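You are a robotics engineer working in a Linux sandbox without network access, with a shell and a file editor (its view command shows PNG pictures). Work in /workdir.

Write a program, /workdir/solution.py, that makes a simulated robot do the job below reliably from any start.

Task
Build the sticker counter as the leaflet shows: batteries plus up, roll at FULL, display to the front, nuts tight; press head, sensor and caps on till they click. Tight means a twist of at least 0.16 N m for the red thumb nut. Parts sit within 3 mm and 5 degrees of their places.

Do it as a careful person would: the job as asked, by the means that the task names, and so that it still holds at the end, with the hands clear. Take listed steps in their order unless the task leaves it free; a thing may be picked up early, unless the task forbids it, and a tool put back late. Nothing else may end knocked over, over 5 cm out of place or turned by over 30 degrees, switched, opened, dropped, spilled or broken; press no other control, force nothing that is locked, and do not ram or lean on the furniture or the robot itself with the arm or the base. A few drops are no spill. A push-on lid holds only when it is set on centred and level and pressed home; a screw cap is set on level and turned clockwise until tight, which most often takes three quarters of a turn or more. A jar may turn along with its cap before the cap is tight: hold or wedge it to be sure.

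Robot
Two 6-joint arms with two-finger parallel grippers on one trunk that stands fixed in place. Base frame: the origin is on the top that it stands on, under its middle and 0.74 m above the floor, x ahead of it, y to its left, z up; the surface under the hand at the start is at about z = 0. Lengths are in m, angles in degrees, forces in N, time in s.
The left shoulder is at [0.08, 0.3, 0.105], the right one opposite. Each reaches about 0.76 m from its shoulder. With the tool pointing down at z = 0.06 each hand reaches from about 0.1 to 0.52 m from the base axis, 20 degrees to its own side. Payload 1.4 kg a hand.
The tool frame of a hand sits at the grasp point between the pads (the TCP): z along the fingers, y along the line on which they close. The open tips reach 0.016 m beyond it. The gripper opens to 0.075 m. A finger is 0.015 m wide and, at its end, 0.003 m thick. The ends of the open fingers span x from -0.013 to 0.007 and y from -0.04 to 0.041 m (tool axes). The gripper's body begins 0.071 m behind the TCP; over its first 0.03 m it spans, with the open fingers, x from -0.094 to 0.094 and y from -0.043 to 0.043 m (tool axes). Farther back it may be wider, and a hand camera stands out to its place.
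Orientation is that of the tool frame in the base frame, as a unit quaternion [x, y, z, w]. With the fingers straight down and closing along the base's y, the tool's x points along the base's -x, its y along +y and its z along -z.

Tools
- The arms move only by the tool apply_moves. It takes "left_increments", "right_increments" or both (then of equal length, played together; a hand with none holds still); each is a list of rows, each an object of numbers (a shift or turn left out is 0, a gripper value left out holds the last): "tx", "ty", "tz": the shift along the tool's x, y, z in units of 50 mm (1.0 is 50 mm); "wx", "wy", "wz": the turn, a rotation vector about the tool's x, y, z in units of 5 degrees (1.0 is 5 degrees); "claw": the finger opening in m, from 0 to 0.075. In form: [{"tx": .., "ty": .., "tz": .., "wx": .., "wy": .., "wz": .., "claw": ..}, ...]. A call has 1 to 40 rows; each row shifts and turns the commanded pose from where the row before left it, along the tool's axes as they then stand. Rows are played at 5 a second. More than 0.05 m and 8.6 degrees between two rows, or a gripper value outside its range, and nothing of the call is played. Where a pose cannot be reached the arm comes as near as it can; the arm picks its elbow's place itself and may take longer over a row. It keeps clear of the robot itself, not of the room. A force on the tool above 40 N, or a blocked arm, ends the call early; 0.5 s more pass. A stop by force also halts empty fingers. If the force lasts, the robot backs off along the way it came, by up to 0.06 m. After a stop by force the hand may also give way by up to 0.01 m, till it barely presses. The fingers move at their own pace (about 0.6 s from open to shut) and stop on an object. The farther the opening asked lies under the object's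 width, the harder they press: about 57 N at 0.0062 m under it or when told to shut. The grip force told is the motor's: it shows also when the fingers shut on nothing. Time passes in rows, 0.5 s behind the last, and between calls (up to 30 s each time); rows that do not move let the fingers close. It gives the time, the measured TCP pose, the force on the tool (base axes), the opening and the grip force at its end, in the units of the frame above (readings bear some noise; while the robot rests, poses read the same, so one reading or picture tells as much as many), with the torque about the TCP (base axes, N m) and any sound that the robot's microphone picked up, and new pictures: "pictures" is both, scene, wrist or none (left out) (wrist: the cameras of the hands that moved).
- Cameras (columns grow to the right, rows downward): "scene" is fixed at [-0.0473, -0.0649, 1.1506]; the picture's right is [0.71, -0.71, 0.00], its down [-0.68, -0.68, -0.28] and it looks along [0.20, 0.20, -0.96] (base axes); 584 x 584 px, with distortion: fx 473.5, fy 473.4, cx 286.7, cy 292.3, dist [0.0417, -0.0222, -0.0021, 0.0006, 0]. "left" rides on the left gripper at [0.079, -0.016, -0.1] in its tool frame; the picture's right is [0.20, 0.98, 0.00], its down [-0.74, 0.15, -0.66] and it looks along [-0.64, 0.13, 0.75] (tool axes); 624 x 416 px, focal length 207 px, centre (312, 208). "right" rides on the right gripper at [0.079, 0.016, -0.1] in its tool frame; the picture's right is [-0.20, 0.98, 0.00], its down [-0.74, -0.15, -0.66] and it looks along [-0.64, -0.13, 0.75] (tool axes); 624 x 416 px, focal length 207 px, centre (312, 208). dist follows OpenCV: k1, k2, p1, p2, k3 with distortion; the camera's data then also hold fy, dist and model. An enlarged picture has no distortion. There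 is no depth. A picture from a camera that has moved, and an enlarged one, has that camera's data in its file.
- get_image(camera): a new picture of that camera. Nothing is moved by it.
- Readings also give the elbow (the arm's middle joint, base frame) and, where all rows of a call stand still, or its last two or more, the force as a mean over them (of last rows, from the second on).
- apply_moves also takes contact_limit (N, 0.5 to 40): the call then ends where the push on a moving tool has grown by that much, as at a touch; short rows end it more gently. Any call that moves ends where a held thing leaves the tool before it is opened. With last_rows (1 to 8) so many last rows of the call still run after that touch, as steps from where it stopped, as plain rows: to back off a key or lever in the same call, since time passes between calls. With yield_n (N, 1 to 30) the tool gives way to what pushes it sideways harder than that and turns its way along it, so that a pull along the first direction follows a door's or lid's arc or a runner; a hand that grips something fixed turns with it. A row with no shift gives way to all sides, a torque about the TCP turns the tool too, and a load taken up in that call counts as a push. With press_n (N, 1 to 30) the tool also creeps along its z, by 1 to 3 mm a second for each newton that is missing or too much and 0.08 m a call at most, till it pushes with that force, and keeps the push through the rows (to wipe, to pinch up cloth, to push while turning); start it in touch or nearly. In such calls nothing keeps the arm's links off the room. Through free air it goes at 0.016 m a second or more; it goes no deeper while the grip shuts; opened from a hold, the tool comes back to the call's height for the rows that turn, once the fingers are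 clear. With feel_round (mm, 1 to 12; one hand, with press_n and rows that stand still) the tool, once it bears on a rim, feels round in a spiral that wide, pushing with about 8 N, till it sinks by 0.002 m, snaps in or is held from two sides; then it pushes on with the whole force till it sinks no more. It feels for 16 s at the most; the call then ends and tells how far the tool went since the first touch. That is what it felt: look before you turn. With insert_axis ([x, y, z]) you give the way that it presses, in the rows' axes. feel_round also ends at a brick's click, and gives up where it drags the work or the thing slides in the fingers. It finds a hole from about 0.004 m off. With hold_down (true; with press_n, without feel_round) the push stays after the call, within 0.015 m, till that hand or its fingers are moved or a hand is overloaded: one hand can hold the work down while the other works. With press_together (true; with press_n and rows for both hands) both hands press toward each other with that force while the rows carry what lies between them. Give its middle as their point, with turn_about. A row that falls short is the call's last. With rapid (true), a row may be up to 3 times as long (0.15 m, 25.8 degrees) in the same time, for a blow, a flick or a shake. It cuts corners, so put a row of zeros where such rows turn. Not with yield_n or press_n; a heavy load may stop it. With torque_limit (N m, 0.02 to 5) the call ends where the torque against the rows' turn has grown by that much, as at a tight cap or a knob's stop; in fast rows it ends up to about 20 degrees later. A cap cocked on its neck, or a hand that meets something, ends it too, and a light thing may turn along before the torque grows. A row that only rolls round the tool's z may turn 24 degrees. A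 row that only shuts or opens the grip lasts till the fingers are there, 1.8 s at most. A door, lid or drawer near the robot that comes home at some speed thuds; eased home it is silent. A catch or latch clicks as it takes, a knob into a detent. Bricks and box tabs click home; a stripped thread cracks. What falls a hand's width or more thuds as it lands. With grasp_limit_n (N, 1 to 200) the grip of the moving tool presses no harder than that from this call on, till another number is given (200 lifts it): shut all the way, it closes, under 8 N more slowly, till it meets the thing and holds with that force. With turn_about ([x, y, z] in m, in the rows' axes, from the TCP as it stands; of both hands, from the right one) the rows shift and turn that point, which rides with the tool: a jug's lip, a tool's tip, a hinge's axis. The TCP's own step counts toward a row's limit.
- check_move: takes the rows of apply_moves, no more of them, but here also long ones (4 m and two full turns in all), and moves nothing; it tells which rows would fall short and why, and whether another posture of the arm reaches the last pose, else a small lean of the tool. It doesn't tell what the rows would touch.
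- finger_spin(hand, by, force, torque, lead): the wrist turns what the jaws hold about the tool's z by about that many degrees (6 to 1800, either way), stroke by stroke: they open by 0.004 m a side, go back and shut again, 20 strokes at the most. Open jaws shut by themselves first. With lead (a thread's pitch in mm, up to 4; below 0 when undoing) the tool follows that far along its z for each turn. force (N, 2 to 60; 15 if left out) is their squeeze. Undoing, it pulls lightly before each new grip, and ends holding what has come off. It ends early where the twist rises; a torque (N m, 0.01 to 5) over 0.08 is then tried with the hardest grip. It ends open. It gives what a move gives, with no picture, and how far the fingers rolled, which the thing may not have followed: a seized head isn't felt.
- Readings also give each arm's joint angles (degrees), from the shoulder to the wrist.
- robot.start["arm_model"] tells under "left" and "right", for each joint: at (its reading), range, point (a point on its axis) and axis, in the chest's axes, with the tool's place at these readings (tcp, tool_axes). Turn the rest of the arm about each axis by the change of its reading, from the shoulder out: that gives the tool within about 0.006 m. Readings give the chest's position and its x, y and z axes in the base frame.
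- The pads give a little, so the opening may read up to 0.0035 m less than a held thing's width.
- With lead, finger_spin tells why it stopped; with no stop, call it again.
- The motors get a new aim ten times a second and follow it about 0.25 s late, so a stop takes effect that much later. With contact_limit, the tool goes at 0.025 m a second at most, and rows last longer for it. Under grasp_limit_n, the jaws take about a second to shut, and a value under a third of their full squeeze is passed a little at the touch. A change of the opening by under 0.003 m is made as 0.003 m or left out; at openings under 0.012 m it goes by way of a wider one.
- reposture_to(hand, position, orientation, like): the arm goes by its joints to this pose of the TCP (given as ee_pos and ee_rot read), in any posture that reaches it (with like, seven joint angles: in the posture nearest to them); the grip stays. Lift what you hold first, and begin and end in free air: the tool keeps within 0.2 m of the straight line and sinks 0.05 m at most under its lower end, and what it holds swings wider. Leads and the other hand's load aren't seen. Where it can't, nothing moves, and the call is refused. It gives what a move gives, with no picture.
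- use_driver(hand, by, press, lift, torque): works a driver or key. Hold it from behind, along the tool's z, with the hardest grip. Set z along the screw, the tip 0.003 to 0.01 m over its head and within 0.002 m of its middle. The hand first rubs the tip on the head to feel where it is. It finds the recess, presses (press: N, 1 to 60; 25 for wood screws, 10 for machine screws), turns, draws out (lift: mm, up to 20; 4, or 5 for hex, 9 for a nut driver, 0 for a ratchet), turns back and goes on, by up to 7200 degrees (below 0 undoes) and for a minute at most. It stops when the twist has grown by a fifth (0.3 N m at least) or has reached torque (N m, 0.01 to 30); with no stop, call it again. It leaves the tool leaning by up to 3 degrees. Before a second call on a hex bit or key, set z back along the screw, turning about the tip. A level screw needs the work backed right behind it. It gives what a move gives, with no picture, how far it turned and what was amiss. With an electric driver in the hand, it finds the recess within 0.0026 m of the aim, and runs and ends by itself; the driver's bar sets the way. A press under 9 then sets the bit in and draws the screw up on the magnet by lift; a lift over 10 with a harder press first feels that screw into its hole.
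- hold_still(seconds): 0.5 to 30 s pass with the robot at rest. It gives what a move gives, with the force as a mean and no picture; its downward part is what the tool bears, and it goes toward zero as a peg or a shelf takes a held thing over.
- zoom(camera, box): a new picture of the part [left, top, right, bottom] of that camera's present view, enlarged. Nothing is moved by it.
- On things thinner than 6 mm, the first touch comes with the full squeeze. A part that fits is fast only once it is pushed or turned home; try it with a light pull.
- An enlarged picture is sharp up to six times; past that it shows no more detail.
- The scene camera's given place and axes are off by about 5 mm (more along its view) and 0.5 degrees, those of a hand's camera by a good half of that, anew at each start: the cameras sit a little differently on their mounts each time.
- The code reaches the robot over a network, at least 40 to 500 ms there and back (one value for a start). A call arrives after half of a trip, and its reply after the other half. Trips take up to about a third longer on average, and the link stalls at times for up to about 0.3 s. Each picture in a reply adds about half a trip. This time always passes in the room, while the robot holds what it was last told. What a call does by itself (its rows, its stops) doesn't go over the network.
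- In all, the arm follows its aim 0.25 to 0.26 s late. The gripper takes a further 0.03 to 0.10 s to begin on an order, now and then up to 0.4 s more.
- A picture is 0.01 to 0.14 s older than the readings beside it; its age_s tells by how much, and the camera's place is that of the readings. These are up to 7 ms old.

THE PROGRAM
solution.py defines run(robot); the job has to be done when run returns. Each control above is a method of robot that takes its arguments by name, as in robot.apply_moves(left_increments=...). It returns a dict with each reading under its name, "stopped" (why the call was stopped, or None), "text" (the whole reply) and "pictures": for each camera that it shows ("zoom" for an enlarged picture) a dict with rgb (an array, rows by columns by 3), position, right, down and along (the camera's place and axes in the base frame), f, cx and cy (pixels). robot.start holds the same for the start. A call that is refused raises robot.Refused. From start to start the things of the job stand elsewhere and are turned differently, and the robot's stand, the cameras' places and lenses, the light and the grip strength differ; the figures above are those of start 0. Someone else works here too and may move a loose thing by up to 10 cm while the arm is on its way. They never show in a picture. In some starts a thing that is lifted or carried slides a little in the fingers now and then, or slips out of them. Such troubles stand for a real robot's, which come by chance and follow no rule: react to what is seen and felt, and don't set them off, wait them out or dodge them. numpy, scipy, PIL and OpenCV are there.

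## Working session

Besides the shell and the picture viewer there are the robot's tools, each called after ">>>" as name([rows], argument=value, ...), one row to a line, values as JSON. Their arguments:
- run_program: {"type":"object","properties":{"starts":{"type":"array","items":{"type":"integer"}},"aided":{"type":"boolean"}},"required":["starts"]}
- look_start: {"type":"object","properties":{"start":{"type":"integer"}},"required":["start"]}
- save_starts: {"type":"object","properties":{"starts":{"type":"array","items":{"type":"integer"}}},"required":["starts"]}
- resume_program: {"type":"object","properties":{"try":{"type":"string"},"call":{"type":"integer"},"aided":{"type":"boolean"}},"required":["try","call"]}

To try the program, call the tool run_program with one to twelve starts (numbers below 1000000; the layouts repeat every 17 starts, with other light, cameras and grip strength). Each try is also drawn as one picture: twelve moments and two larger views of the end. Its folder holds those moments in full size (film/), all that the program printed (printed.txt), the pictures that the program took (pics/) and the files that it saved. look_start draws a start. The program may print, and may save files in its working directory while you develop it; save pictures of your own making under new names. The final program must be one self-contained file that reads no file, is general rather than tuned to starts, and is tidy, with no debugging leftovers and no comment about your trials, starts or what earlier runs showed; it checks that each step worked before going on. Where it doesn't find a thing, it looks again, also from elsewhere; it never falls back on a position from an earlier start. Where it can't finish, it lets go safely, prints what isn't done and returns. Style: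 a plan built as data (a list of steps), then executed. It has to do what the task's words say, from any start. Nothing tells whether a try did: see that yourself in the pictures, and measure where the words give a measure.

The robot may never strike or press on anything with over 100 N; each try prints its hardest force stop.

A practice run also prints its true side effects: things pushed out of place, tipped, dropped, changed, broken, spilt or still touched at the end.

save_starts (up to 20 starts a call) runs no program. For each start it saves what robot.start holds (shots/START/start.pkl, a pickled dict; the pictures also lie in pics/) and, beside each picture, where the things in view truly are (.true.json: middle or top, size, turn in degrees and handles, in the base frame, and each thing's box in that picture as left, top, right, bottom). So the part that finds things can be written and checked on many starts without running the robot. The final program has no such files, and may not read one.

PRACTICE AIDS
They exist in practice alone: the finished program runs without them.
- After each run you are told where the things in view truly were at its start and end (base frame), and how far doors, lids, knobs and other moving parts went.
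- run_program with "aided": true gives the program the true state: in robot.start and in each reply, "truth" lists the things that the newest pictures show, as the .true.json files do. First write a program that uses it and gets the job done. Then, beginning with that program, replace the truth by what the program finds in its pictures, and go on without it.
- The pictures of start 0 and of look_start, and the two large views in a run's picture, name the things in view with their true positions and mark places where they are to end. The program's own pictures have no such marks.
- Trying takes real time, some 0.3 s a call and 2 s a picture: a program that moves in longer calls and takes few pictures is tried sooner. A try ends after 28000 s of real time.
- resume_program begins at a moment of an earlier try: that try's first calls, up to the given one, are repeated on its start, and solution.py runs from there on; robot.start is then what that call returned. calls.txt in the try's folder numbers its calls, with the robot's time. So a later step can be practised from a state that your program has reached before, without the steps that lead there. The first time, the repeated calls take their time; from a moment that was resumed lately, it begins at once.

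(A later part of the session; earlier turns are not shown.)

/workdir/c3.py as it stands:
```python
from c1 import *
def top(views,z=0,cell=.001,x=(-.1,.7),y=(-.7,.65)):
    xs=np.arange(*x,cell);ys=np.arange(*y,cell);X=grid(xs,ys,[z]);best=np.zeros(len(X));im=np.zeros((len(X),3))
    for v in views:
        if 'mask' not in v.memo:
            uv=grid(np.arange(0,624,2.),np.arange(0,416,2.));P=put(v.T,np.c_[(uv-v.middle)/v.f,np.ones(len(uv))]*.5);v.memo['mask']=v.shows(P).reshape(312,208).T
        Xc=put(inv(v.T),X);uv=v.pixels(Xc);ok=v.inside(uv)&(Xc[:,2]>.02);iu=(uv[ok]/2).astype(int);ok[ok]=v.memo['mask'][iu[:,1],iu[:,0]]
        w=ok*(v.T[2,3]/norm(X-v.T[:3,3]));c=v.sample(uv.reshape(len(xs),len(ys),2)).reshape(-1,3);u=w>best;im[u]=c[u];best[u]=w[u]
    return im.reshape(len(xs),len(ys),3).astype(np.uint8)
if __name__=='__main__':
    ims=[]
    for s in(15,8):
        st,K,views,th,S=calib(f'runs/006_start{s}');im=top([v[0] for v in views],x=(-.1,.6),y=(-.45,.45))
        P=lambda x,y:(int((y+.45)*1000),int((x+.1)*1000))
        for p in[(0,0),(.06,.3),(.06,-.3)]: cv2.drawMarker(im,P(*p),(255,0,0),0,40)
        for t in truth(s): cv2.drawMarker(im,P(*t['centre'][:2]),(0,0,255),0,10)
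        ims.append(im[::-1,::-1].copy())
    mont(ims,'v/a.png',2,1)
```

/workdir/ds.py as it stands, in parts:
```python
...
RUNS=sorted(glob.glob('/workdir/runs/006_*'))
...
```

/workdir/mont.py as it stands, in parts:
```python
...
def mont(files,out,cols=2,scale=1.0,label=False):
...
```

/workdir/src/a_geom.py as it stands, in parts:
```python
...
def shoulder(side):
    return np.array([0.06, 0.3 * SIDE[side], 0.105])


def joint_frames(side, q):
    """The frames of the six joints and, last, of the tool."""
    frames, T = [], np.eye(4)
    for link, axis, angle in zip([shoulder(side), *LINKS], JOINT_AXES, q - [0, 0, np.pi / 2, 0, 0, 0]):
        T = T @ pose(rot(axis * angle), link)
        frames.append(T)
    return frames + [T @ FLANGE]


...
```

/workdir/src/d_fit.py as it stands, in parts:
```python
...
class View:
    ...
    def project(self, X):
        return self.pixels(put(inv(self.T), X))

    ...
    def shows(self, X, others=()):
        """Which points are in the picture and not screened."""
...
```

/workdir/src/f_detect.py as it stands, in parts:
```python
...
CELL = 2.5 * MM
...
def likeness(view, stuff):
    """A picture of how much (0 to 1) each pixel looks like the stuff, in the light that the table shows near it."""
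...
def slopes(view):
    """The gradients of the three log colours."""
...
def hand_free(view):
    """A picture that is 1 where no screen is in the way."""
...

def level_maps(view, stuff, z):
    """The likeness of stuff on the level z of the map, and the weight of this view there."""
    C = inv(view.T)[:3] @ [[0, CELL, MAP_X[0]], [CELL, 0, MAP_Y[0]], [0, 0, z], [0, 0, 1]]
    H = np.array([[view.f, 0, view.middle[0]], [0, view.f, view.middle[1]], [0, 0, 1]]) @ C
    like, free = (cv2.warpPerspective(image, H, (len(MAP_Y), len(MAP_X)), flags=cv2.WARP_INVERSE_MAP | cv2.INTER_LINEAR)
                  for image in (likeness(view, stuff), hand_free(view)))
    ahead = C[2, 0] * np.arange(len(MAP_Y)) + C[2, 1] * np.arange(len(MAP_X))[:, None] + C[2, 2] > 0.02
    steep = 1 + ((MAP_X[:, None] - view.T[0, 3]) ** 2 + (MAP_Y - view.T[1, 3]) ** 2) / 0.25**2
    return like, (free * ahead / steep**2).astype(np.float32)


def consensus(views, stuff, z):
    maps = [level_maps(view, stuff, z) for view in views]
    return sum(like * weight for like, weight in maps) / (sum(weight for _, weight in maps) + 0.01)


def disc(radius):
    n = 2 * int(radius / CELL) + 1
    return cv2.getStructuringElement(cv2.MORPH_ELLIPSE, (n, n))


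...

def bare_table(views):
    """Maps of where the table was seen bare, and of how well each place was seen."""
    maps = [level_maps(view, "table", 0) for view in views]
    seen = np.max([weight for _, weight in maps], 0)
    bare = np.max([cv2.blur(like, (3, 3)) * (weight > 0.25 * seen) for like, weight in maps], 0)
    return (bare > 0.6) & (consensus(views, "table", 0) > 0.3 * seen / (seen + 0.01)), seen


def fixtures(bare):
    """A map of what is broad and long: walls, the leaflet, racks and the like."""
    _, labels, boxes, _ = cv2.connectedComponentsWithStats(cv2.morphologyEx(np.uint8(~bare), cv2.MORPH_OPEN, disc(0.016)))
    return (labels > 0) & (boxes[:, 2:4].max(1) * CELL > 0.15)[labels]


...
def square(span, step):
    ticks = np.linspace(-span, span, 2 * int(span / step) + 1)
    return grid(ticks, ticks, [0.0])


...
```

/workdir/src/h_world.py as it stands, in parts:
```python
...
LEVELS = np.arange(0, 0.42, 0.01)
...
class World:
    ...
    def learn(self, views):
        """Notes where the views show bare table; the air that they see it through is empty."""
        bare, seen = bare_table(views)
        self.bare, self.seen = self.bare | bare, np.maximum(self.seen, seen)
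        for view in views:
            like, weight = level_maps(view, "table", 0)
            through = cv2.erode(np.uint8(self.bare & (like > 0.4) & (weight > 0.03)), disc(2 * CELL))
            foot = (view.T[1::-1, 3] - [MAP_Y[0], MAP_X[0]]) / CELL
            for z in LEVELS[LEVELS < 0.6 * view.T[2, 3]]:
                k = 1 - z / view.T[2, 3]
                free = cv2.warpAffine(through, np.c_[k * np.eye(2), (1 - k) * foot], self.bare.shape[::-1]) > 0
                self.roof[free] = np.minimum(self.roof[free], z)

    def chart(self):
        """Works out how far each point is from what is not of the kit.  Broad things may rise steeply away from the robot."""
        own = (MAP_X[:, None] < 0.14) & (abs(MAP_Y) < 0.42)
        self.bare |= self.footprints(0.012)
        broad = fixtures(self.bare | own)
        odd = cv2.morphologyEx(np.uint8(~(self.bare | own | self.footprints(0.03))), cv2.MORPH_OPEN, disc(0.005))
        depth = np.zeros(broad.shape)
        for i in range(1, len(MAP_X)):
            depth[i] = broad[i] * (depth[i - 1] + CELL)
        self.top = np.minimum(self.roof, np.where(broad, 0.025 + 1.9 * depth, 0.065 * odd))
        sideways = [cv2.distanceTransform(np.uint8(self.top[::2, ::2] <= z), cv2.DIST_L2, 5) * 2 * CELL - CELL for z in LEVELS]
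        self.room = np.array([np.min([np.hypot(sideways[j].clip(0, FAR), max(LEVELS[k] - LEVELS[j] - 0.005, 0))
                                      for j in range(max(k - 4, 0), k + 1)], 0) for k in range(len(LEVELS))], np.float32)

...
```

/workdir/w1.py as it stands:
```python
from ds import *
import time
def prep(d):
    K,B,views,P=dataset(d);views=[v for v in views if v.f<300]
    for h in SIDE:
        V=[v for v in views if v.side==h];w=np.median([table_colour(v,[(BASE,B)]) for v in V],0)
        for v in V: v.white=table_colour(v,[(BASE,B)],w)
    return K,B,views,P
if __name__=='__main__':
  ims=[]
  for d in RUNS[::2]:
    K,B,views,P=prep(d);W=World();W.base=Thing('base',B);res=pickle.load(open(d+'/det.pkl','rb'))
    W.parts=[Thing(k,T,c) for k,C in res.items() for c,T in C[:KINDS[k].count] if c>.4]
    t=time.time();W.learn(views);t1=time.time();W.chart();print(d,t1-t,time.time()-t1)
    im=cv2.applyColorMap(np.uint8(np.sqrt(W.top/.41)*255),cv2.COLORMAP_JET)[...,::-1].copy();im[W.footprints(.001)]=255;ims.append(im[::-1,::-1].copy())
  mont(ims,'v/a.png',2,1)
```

View /workdir/v/a.png

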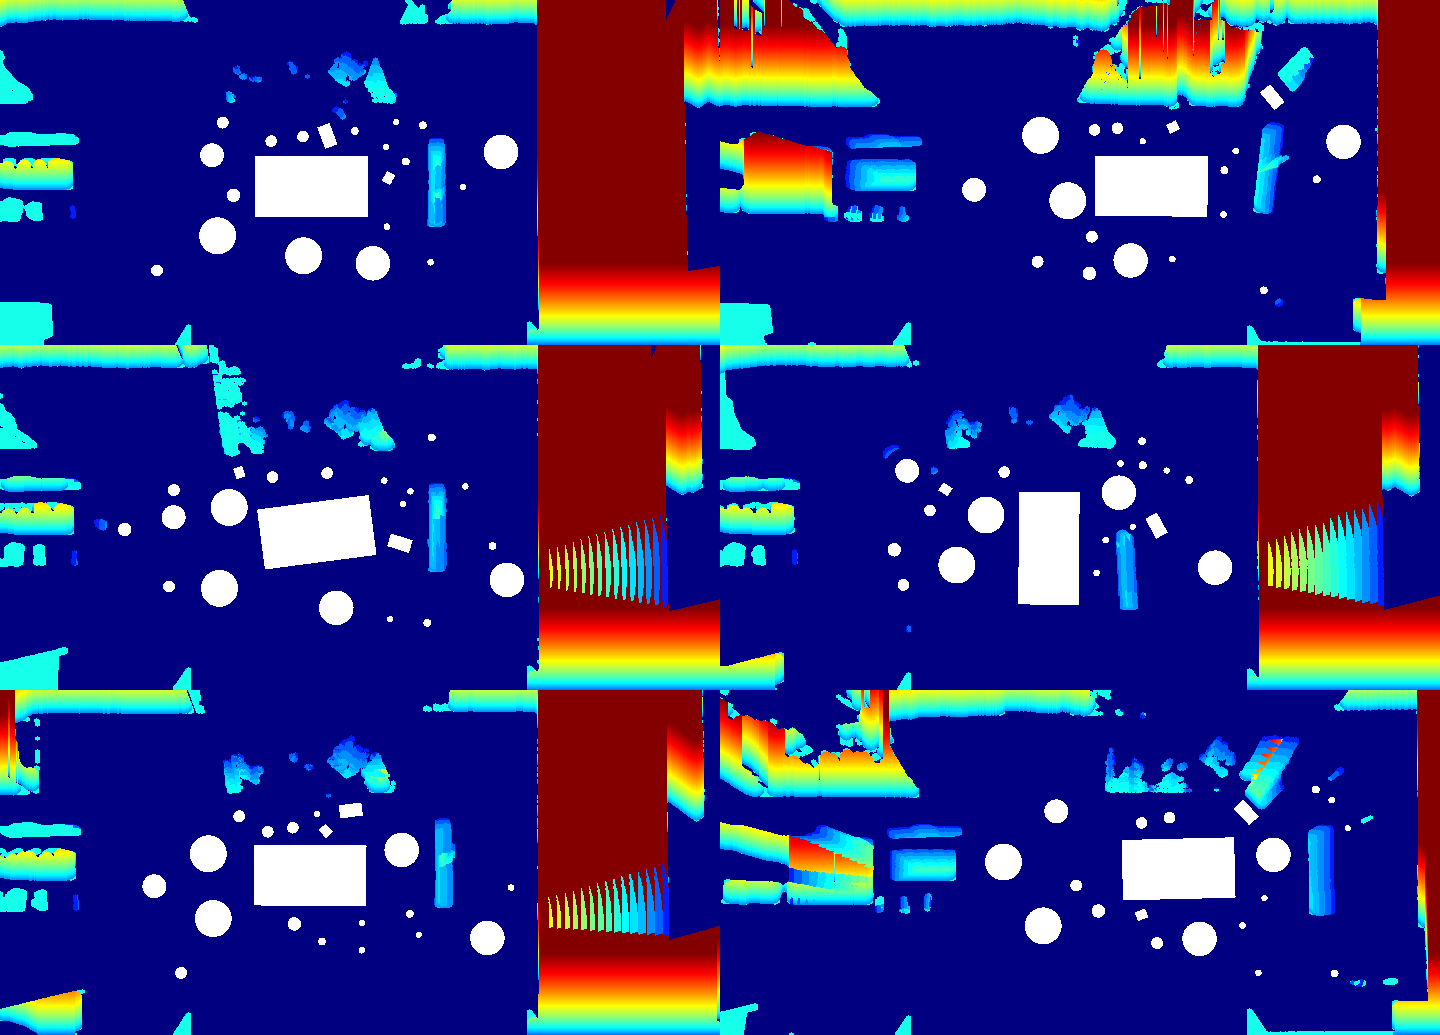

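```bash
cd /workdir; cat > t.py <<'EOF'
from w1 import *
from c3 import top
ims=[]
for d in [RUNS[0],RUNS[4],RUNS[10]]:
    K,B,views,P=prep(d)
    ims.append(cv2.resize(top(views,cell=.0025,x=(-.06,.8),y=(-.9,.9)),None,fx=1,fy=1)[::-1,::-1].copy())
    c=consensus(views,'table',0);ims.append(np.uint8(255*np.dstack([c]*3))[::-1,::-1].copy())
mont(ims,'v/a.png',2,1)
mont([views[i].rgb.astype(np.uint8) for i in(2,3)]+[np.uint8(255*np.dstack([likeness(views[i],'table')]*3)) for i in(2,3)],'v/b.png',2,1)
EOF
python3 t.py
```

```text
(no output)
```

View /workdir/v/a.png

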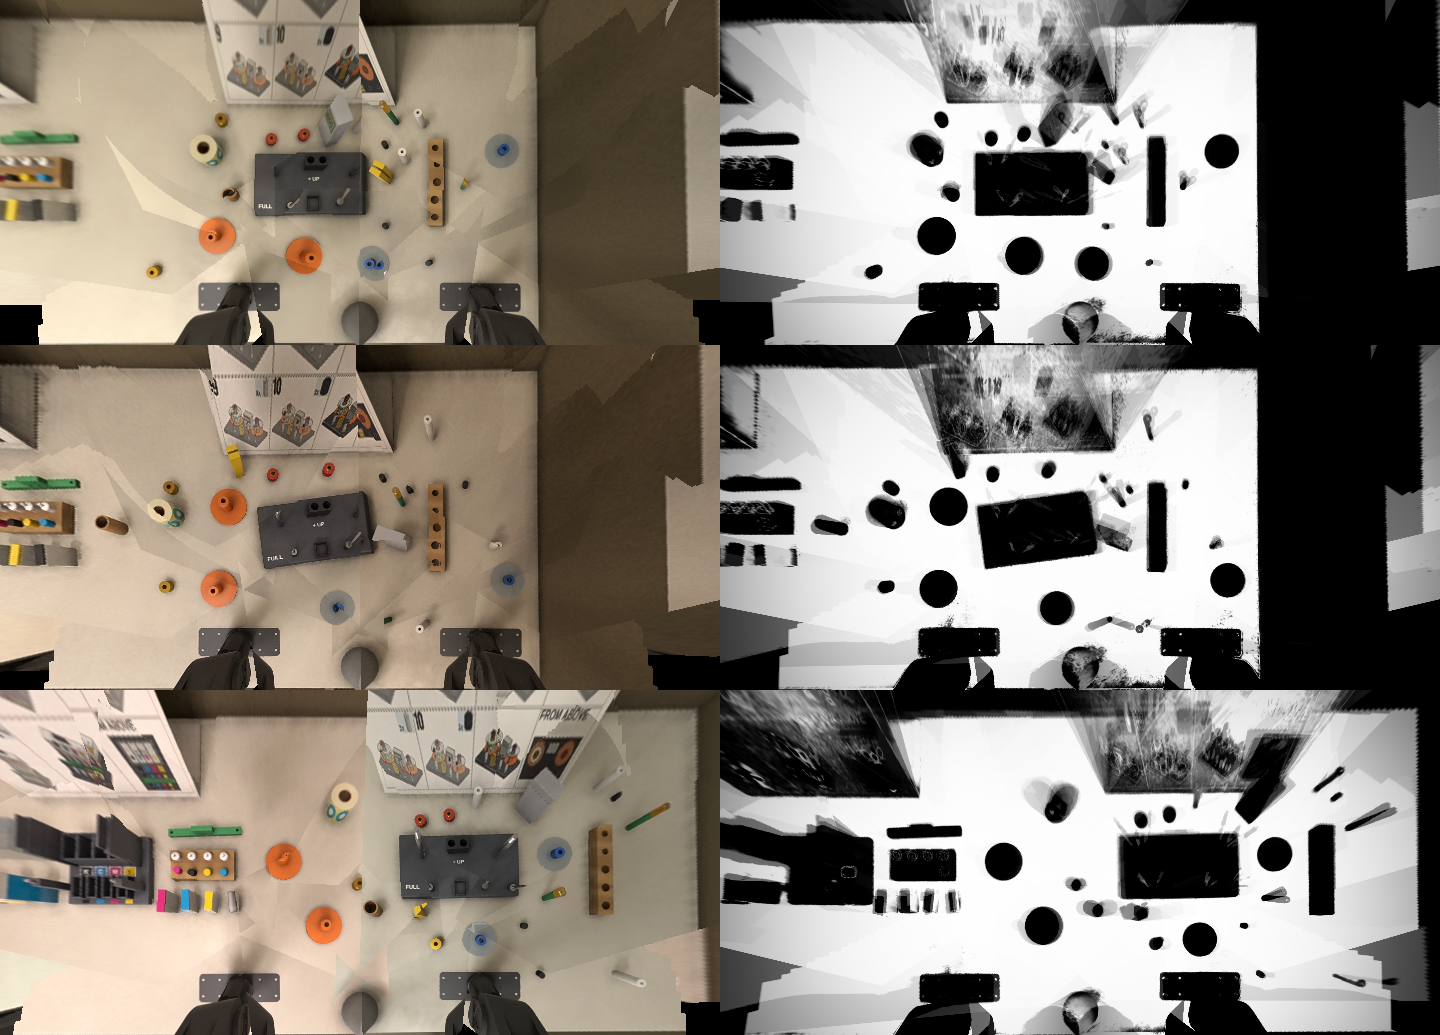

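View /workdir/v/b.png

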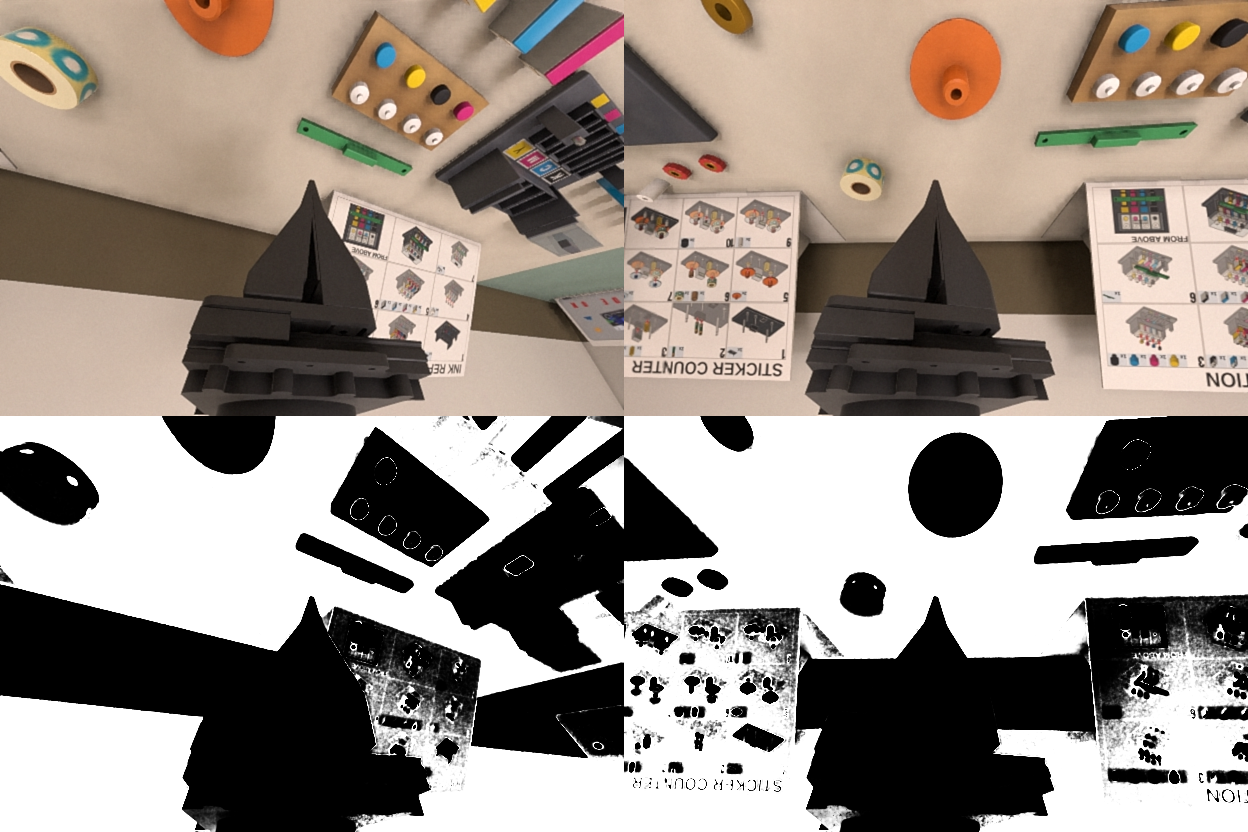

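```bash
cd /workdir; cat > t.py <<'EOF'
from w1 import *
def ground(view,thr=.012):
    edge=np.sqrt((slopes(view)**2).sum(2)/3)>thr
    smooth=cv2.erode(np.uint8((likeness(view,'table')>.4)&~edge),np.ones((3,3)))
    n,labels=cv2.connectedComponents(smooth,connectivity=4)
    X=square(.12,.006)+view.T[:3,3]*[1,1,0];uv=view.project(X[view.shows(X)]).astype(int)
    keep=np.bincount(labels[uv[:,1],uv[:,0]],minlength=n)>8;keep[0]=False
    return cv2.dilate(np.uint8(keep[labels]),np.ones((5,5))),edge
ims=[]
for d in RUNS:
    K,B,views,P=prep(d)
    for i in(2,9):
        g,e=ground(views[i]);im=views[i].rgb.copy();im[g>0]*=np.float32([.6,1,.6]);im[e]=im[e]*.5+[120,0,0];ims.append(im.astype(np.uint8))
mont(ims,'v/a.png',4,.66)
EOF
python3 t.py
```

```text
(no output)
```

View /workdir/v/a.png

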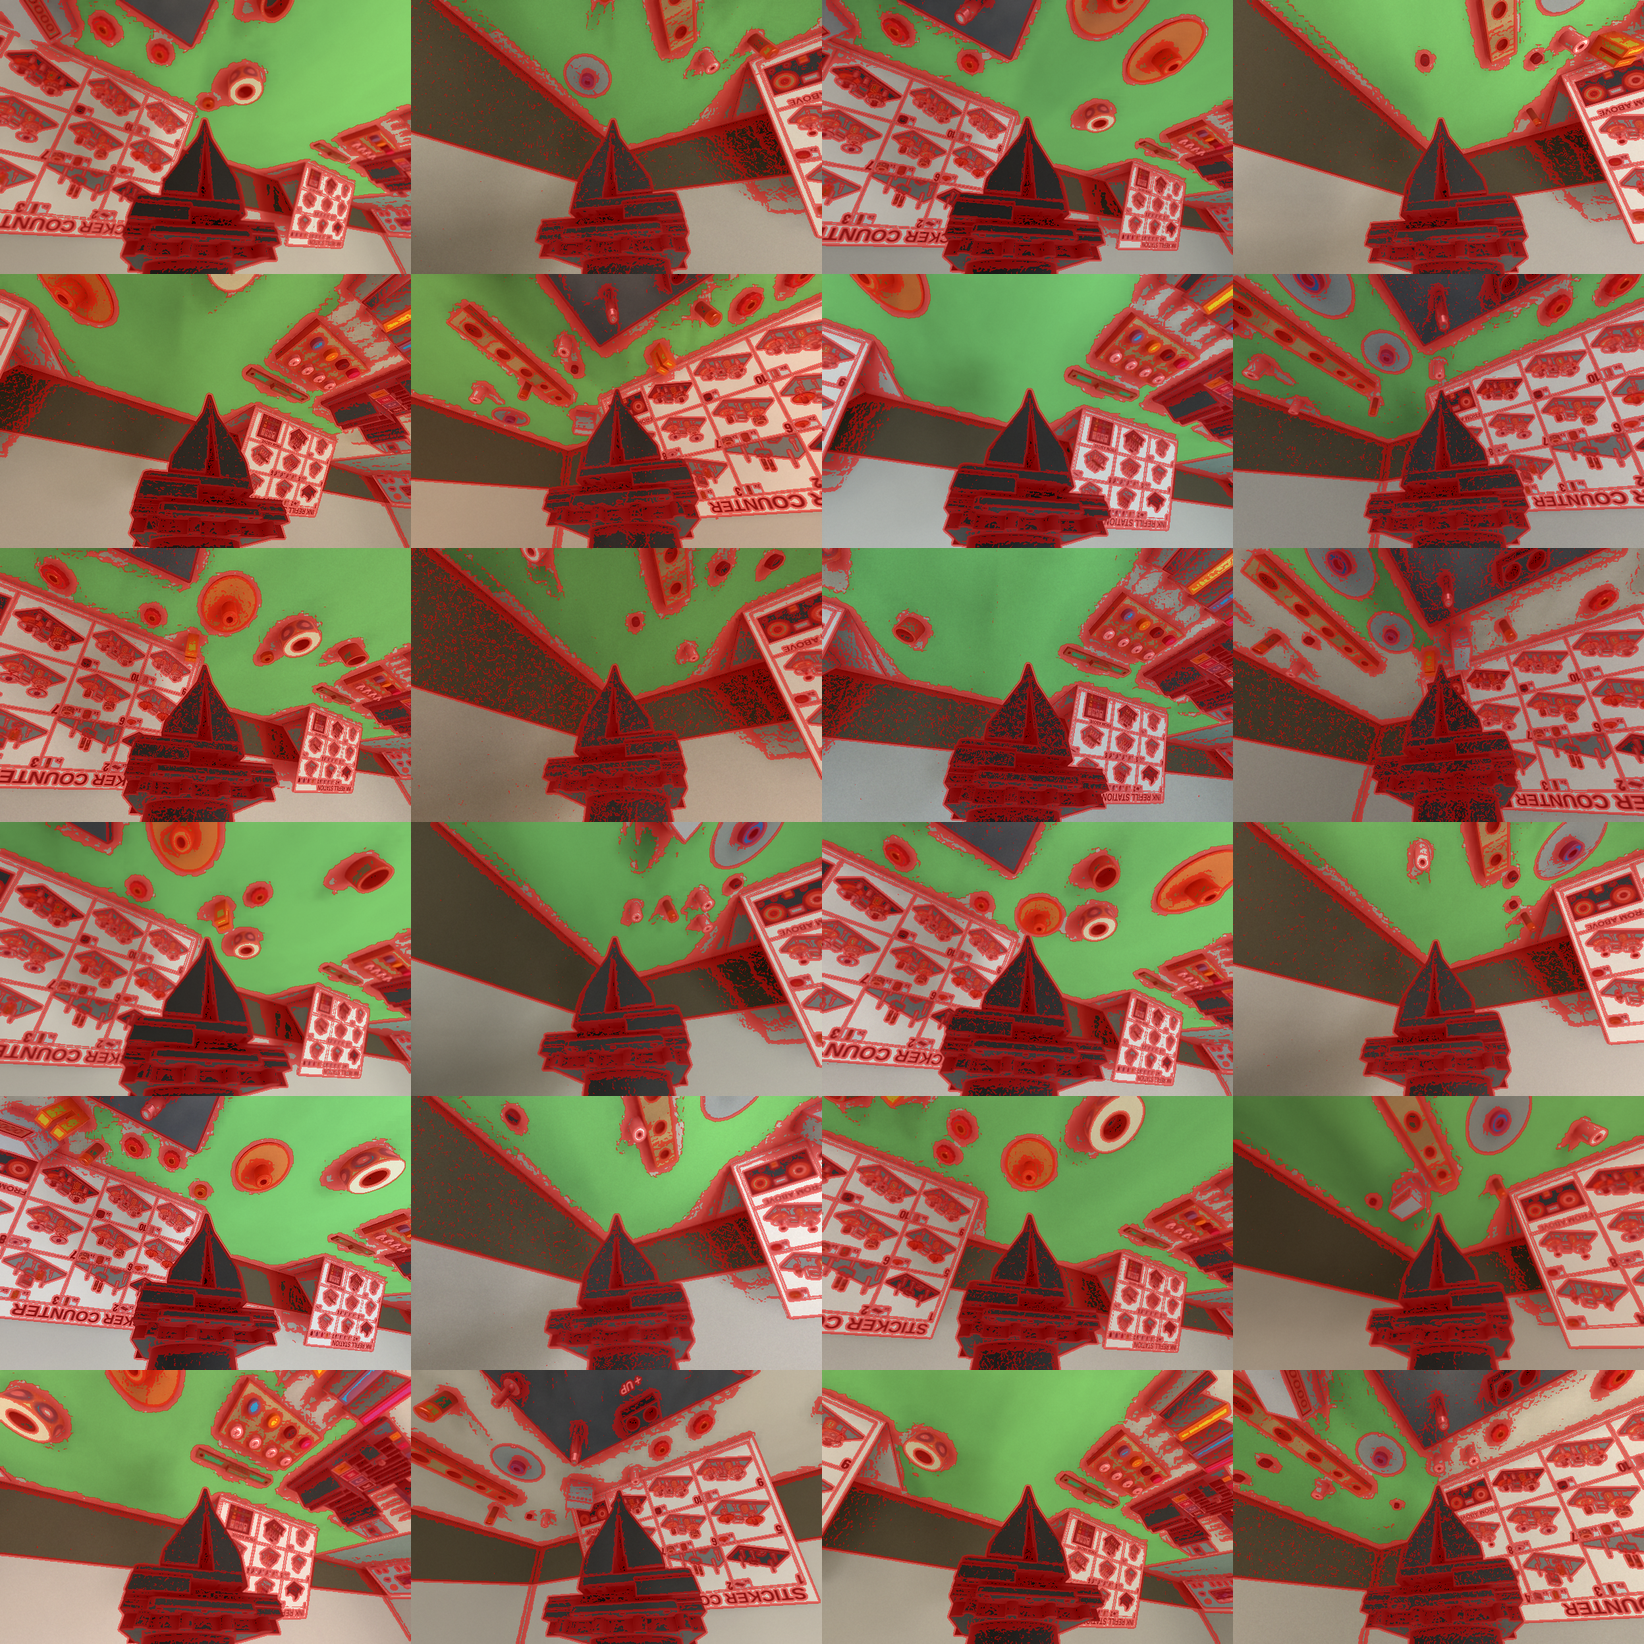

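```bash
cd /workdir; python3 - <<'EOF'
s=open('src/f_detect.py').read()
s=s.replace('''def level_maps(view, stuff, z):
    """The likeness of stuff on the level z of the map, and the weight of this view there."""
''','''def ground(view):
    """A picture that is 1 on the table: smooth, of its colour, and of one piece with that near the robot."""
    if "ground" not in view.memo:
        edge = (slopes(view) ** 2).sum(2) > 3 * 0.018**2
        n, labels = cv2.connectedComponents(cv2.erode(np.uint8((likeness(view, "table") > 0.4) & ~edge), None), connectivity=4)
        X = square(0.25, 0.006) + view.T[:3, 3] * [1, 1, 0]
        uv = view.project(X[(reach_to(X) < 0.39) & view.shows(X)]).astype(int)
        keep = (np.bincount(labels[uv[:, 1], uv[:, 0]], minlength=n) > 20) & (np.arange(n) > 0)
        view.memo["ground"] = cv2.dilate(np.uint8(keep[labels]), np.ones((7, 7)))
    return view.memo["ground"] * likeness(view, "table")


def level_maps(view, image, z):
    """A picture laid on the level z of the map, and the weight of its view there."""
''')
s=s.replace("for image in (likeness(view, stuff), hand_free(view)))","for image in (image, hand_free(view)))")
s=s.replace("maps = [level_maps(view, stuff, z) for view in views]","maps = [level_maps(view, likeness(view, stuff), z) for view in views]")
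a=s.index('def bare_table');b=s.index('def fixtures')
s=s[:a]+s[b:]
open('src/f_detect.py','w').write(s)
s=open('src/a_geom.py').read()
s=s.replace('''def joint_frames(''','''def reach_to(X):
    """How far out points lie from the nearer shoulder."""
    return np.hypot(X[..., 0] - 0.06, abs(X[..., 1]) - 0.3)


def joint_frames(''')
open('src/a_geom.py','w').write(s)
s=open('src/h_world.py').read()
a=s.index('        bare, seen = bare_table');b=s.index('            foot = ')
s=s[:a]+'''        for view in views:
            like, weight = level_maps(view, ground(view), 0)
            through = (cv2.blur(like, (3, 3)) > 0.6) & (weight > 0.03)
            self.bare, self.seen = self.bare | through, np.maximum(self.seen, weight)
            through = cv2.erode(np.uint8(through), disc(CELL))
'''+s[b:]
s=s.replace("cv2.DIST_L2, 5) * 2 * CELL - CELL for z in LEVELS]","cv2.DIST_L2, 5).clip(0, 99) * 2 * CELL - CELL\n                    for z in LEVELS]")
open('src/h_world.py','w').write(s)
EOF
sed -i 's/RUNS\[::2\]/RUNS/; s/mont(ims,.v\/a.png.,2,1)/mont(ims,"v\/a.png",3,.75)/' w1.py; python3 w1.py >/dev/null
```

```text
(no output)
```

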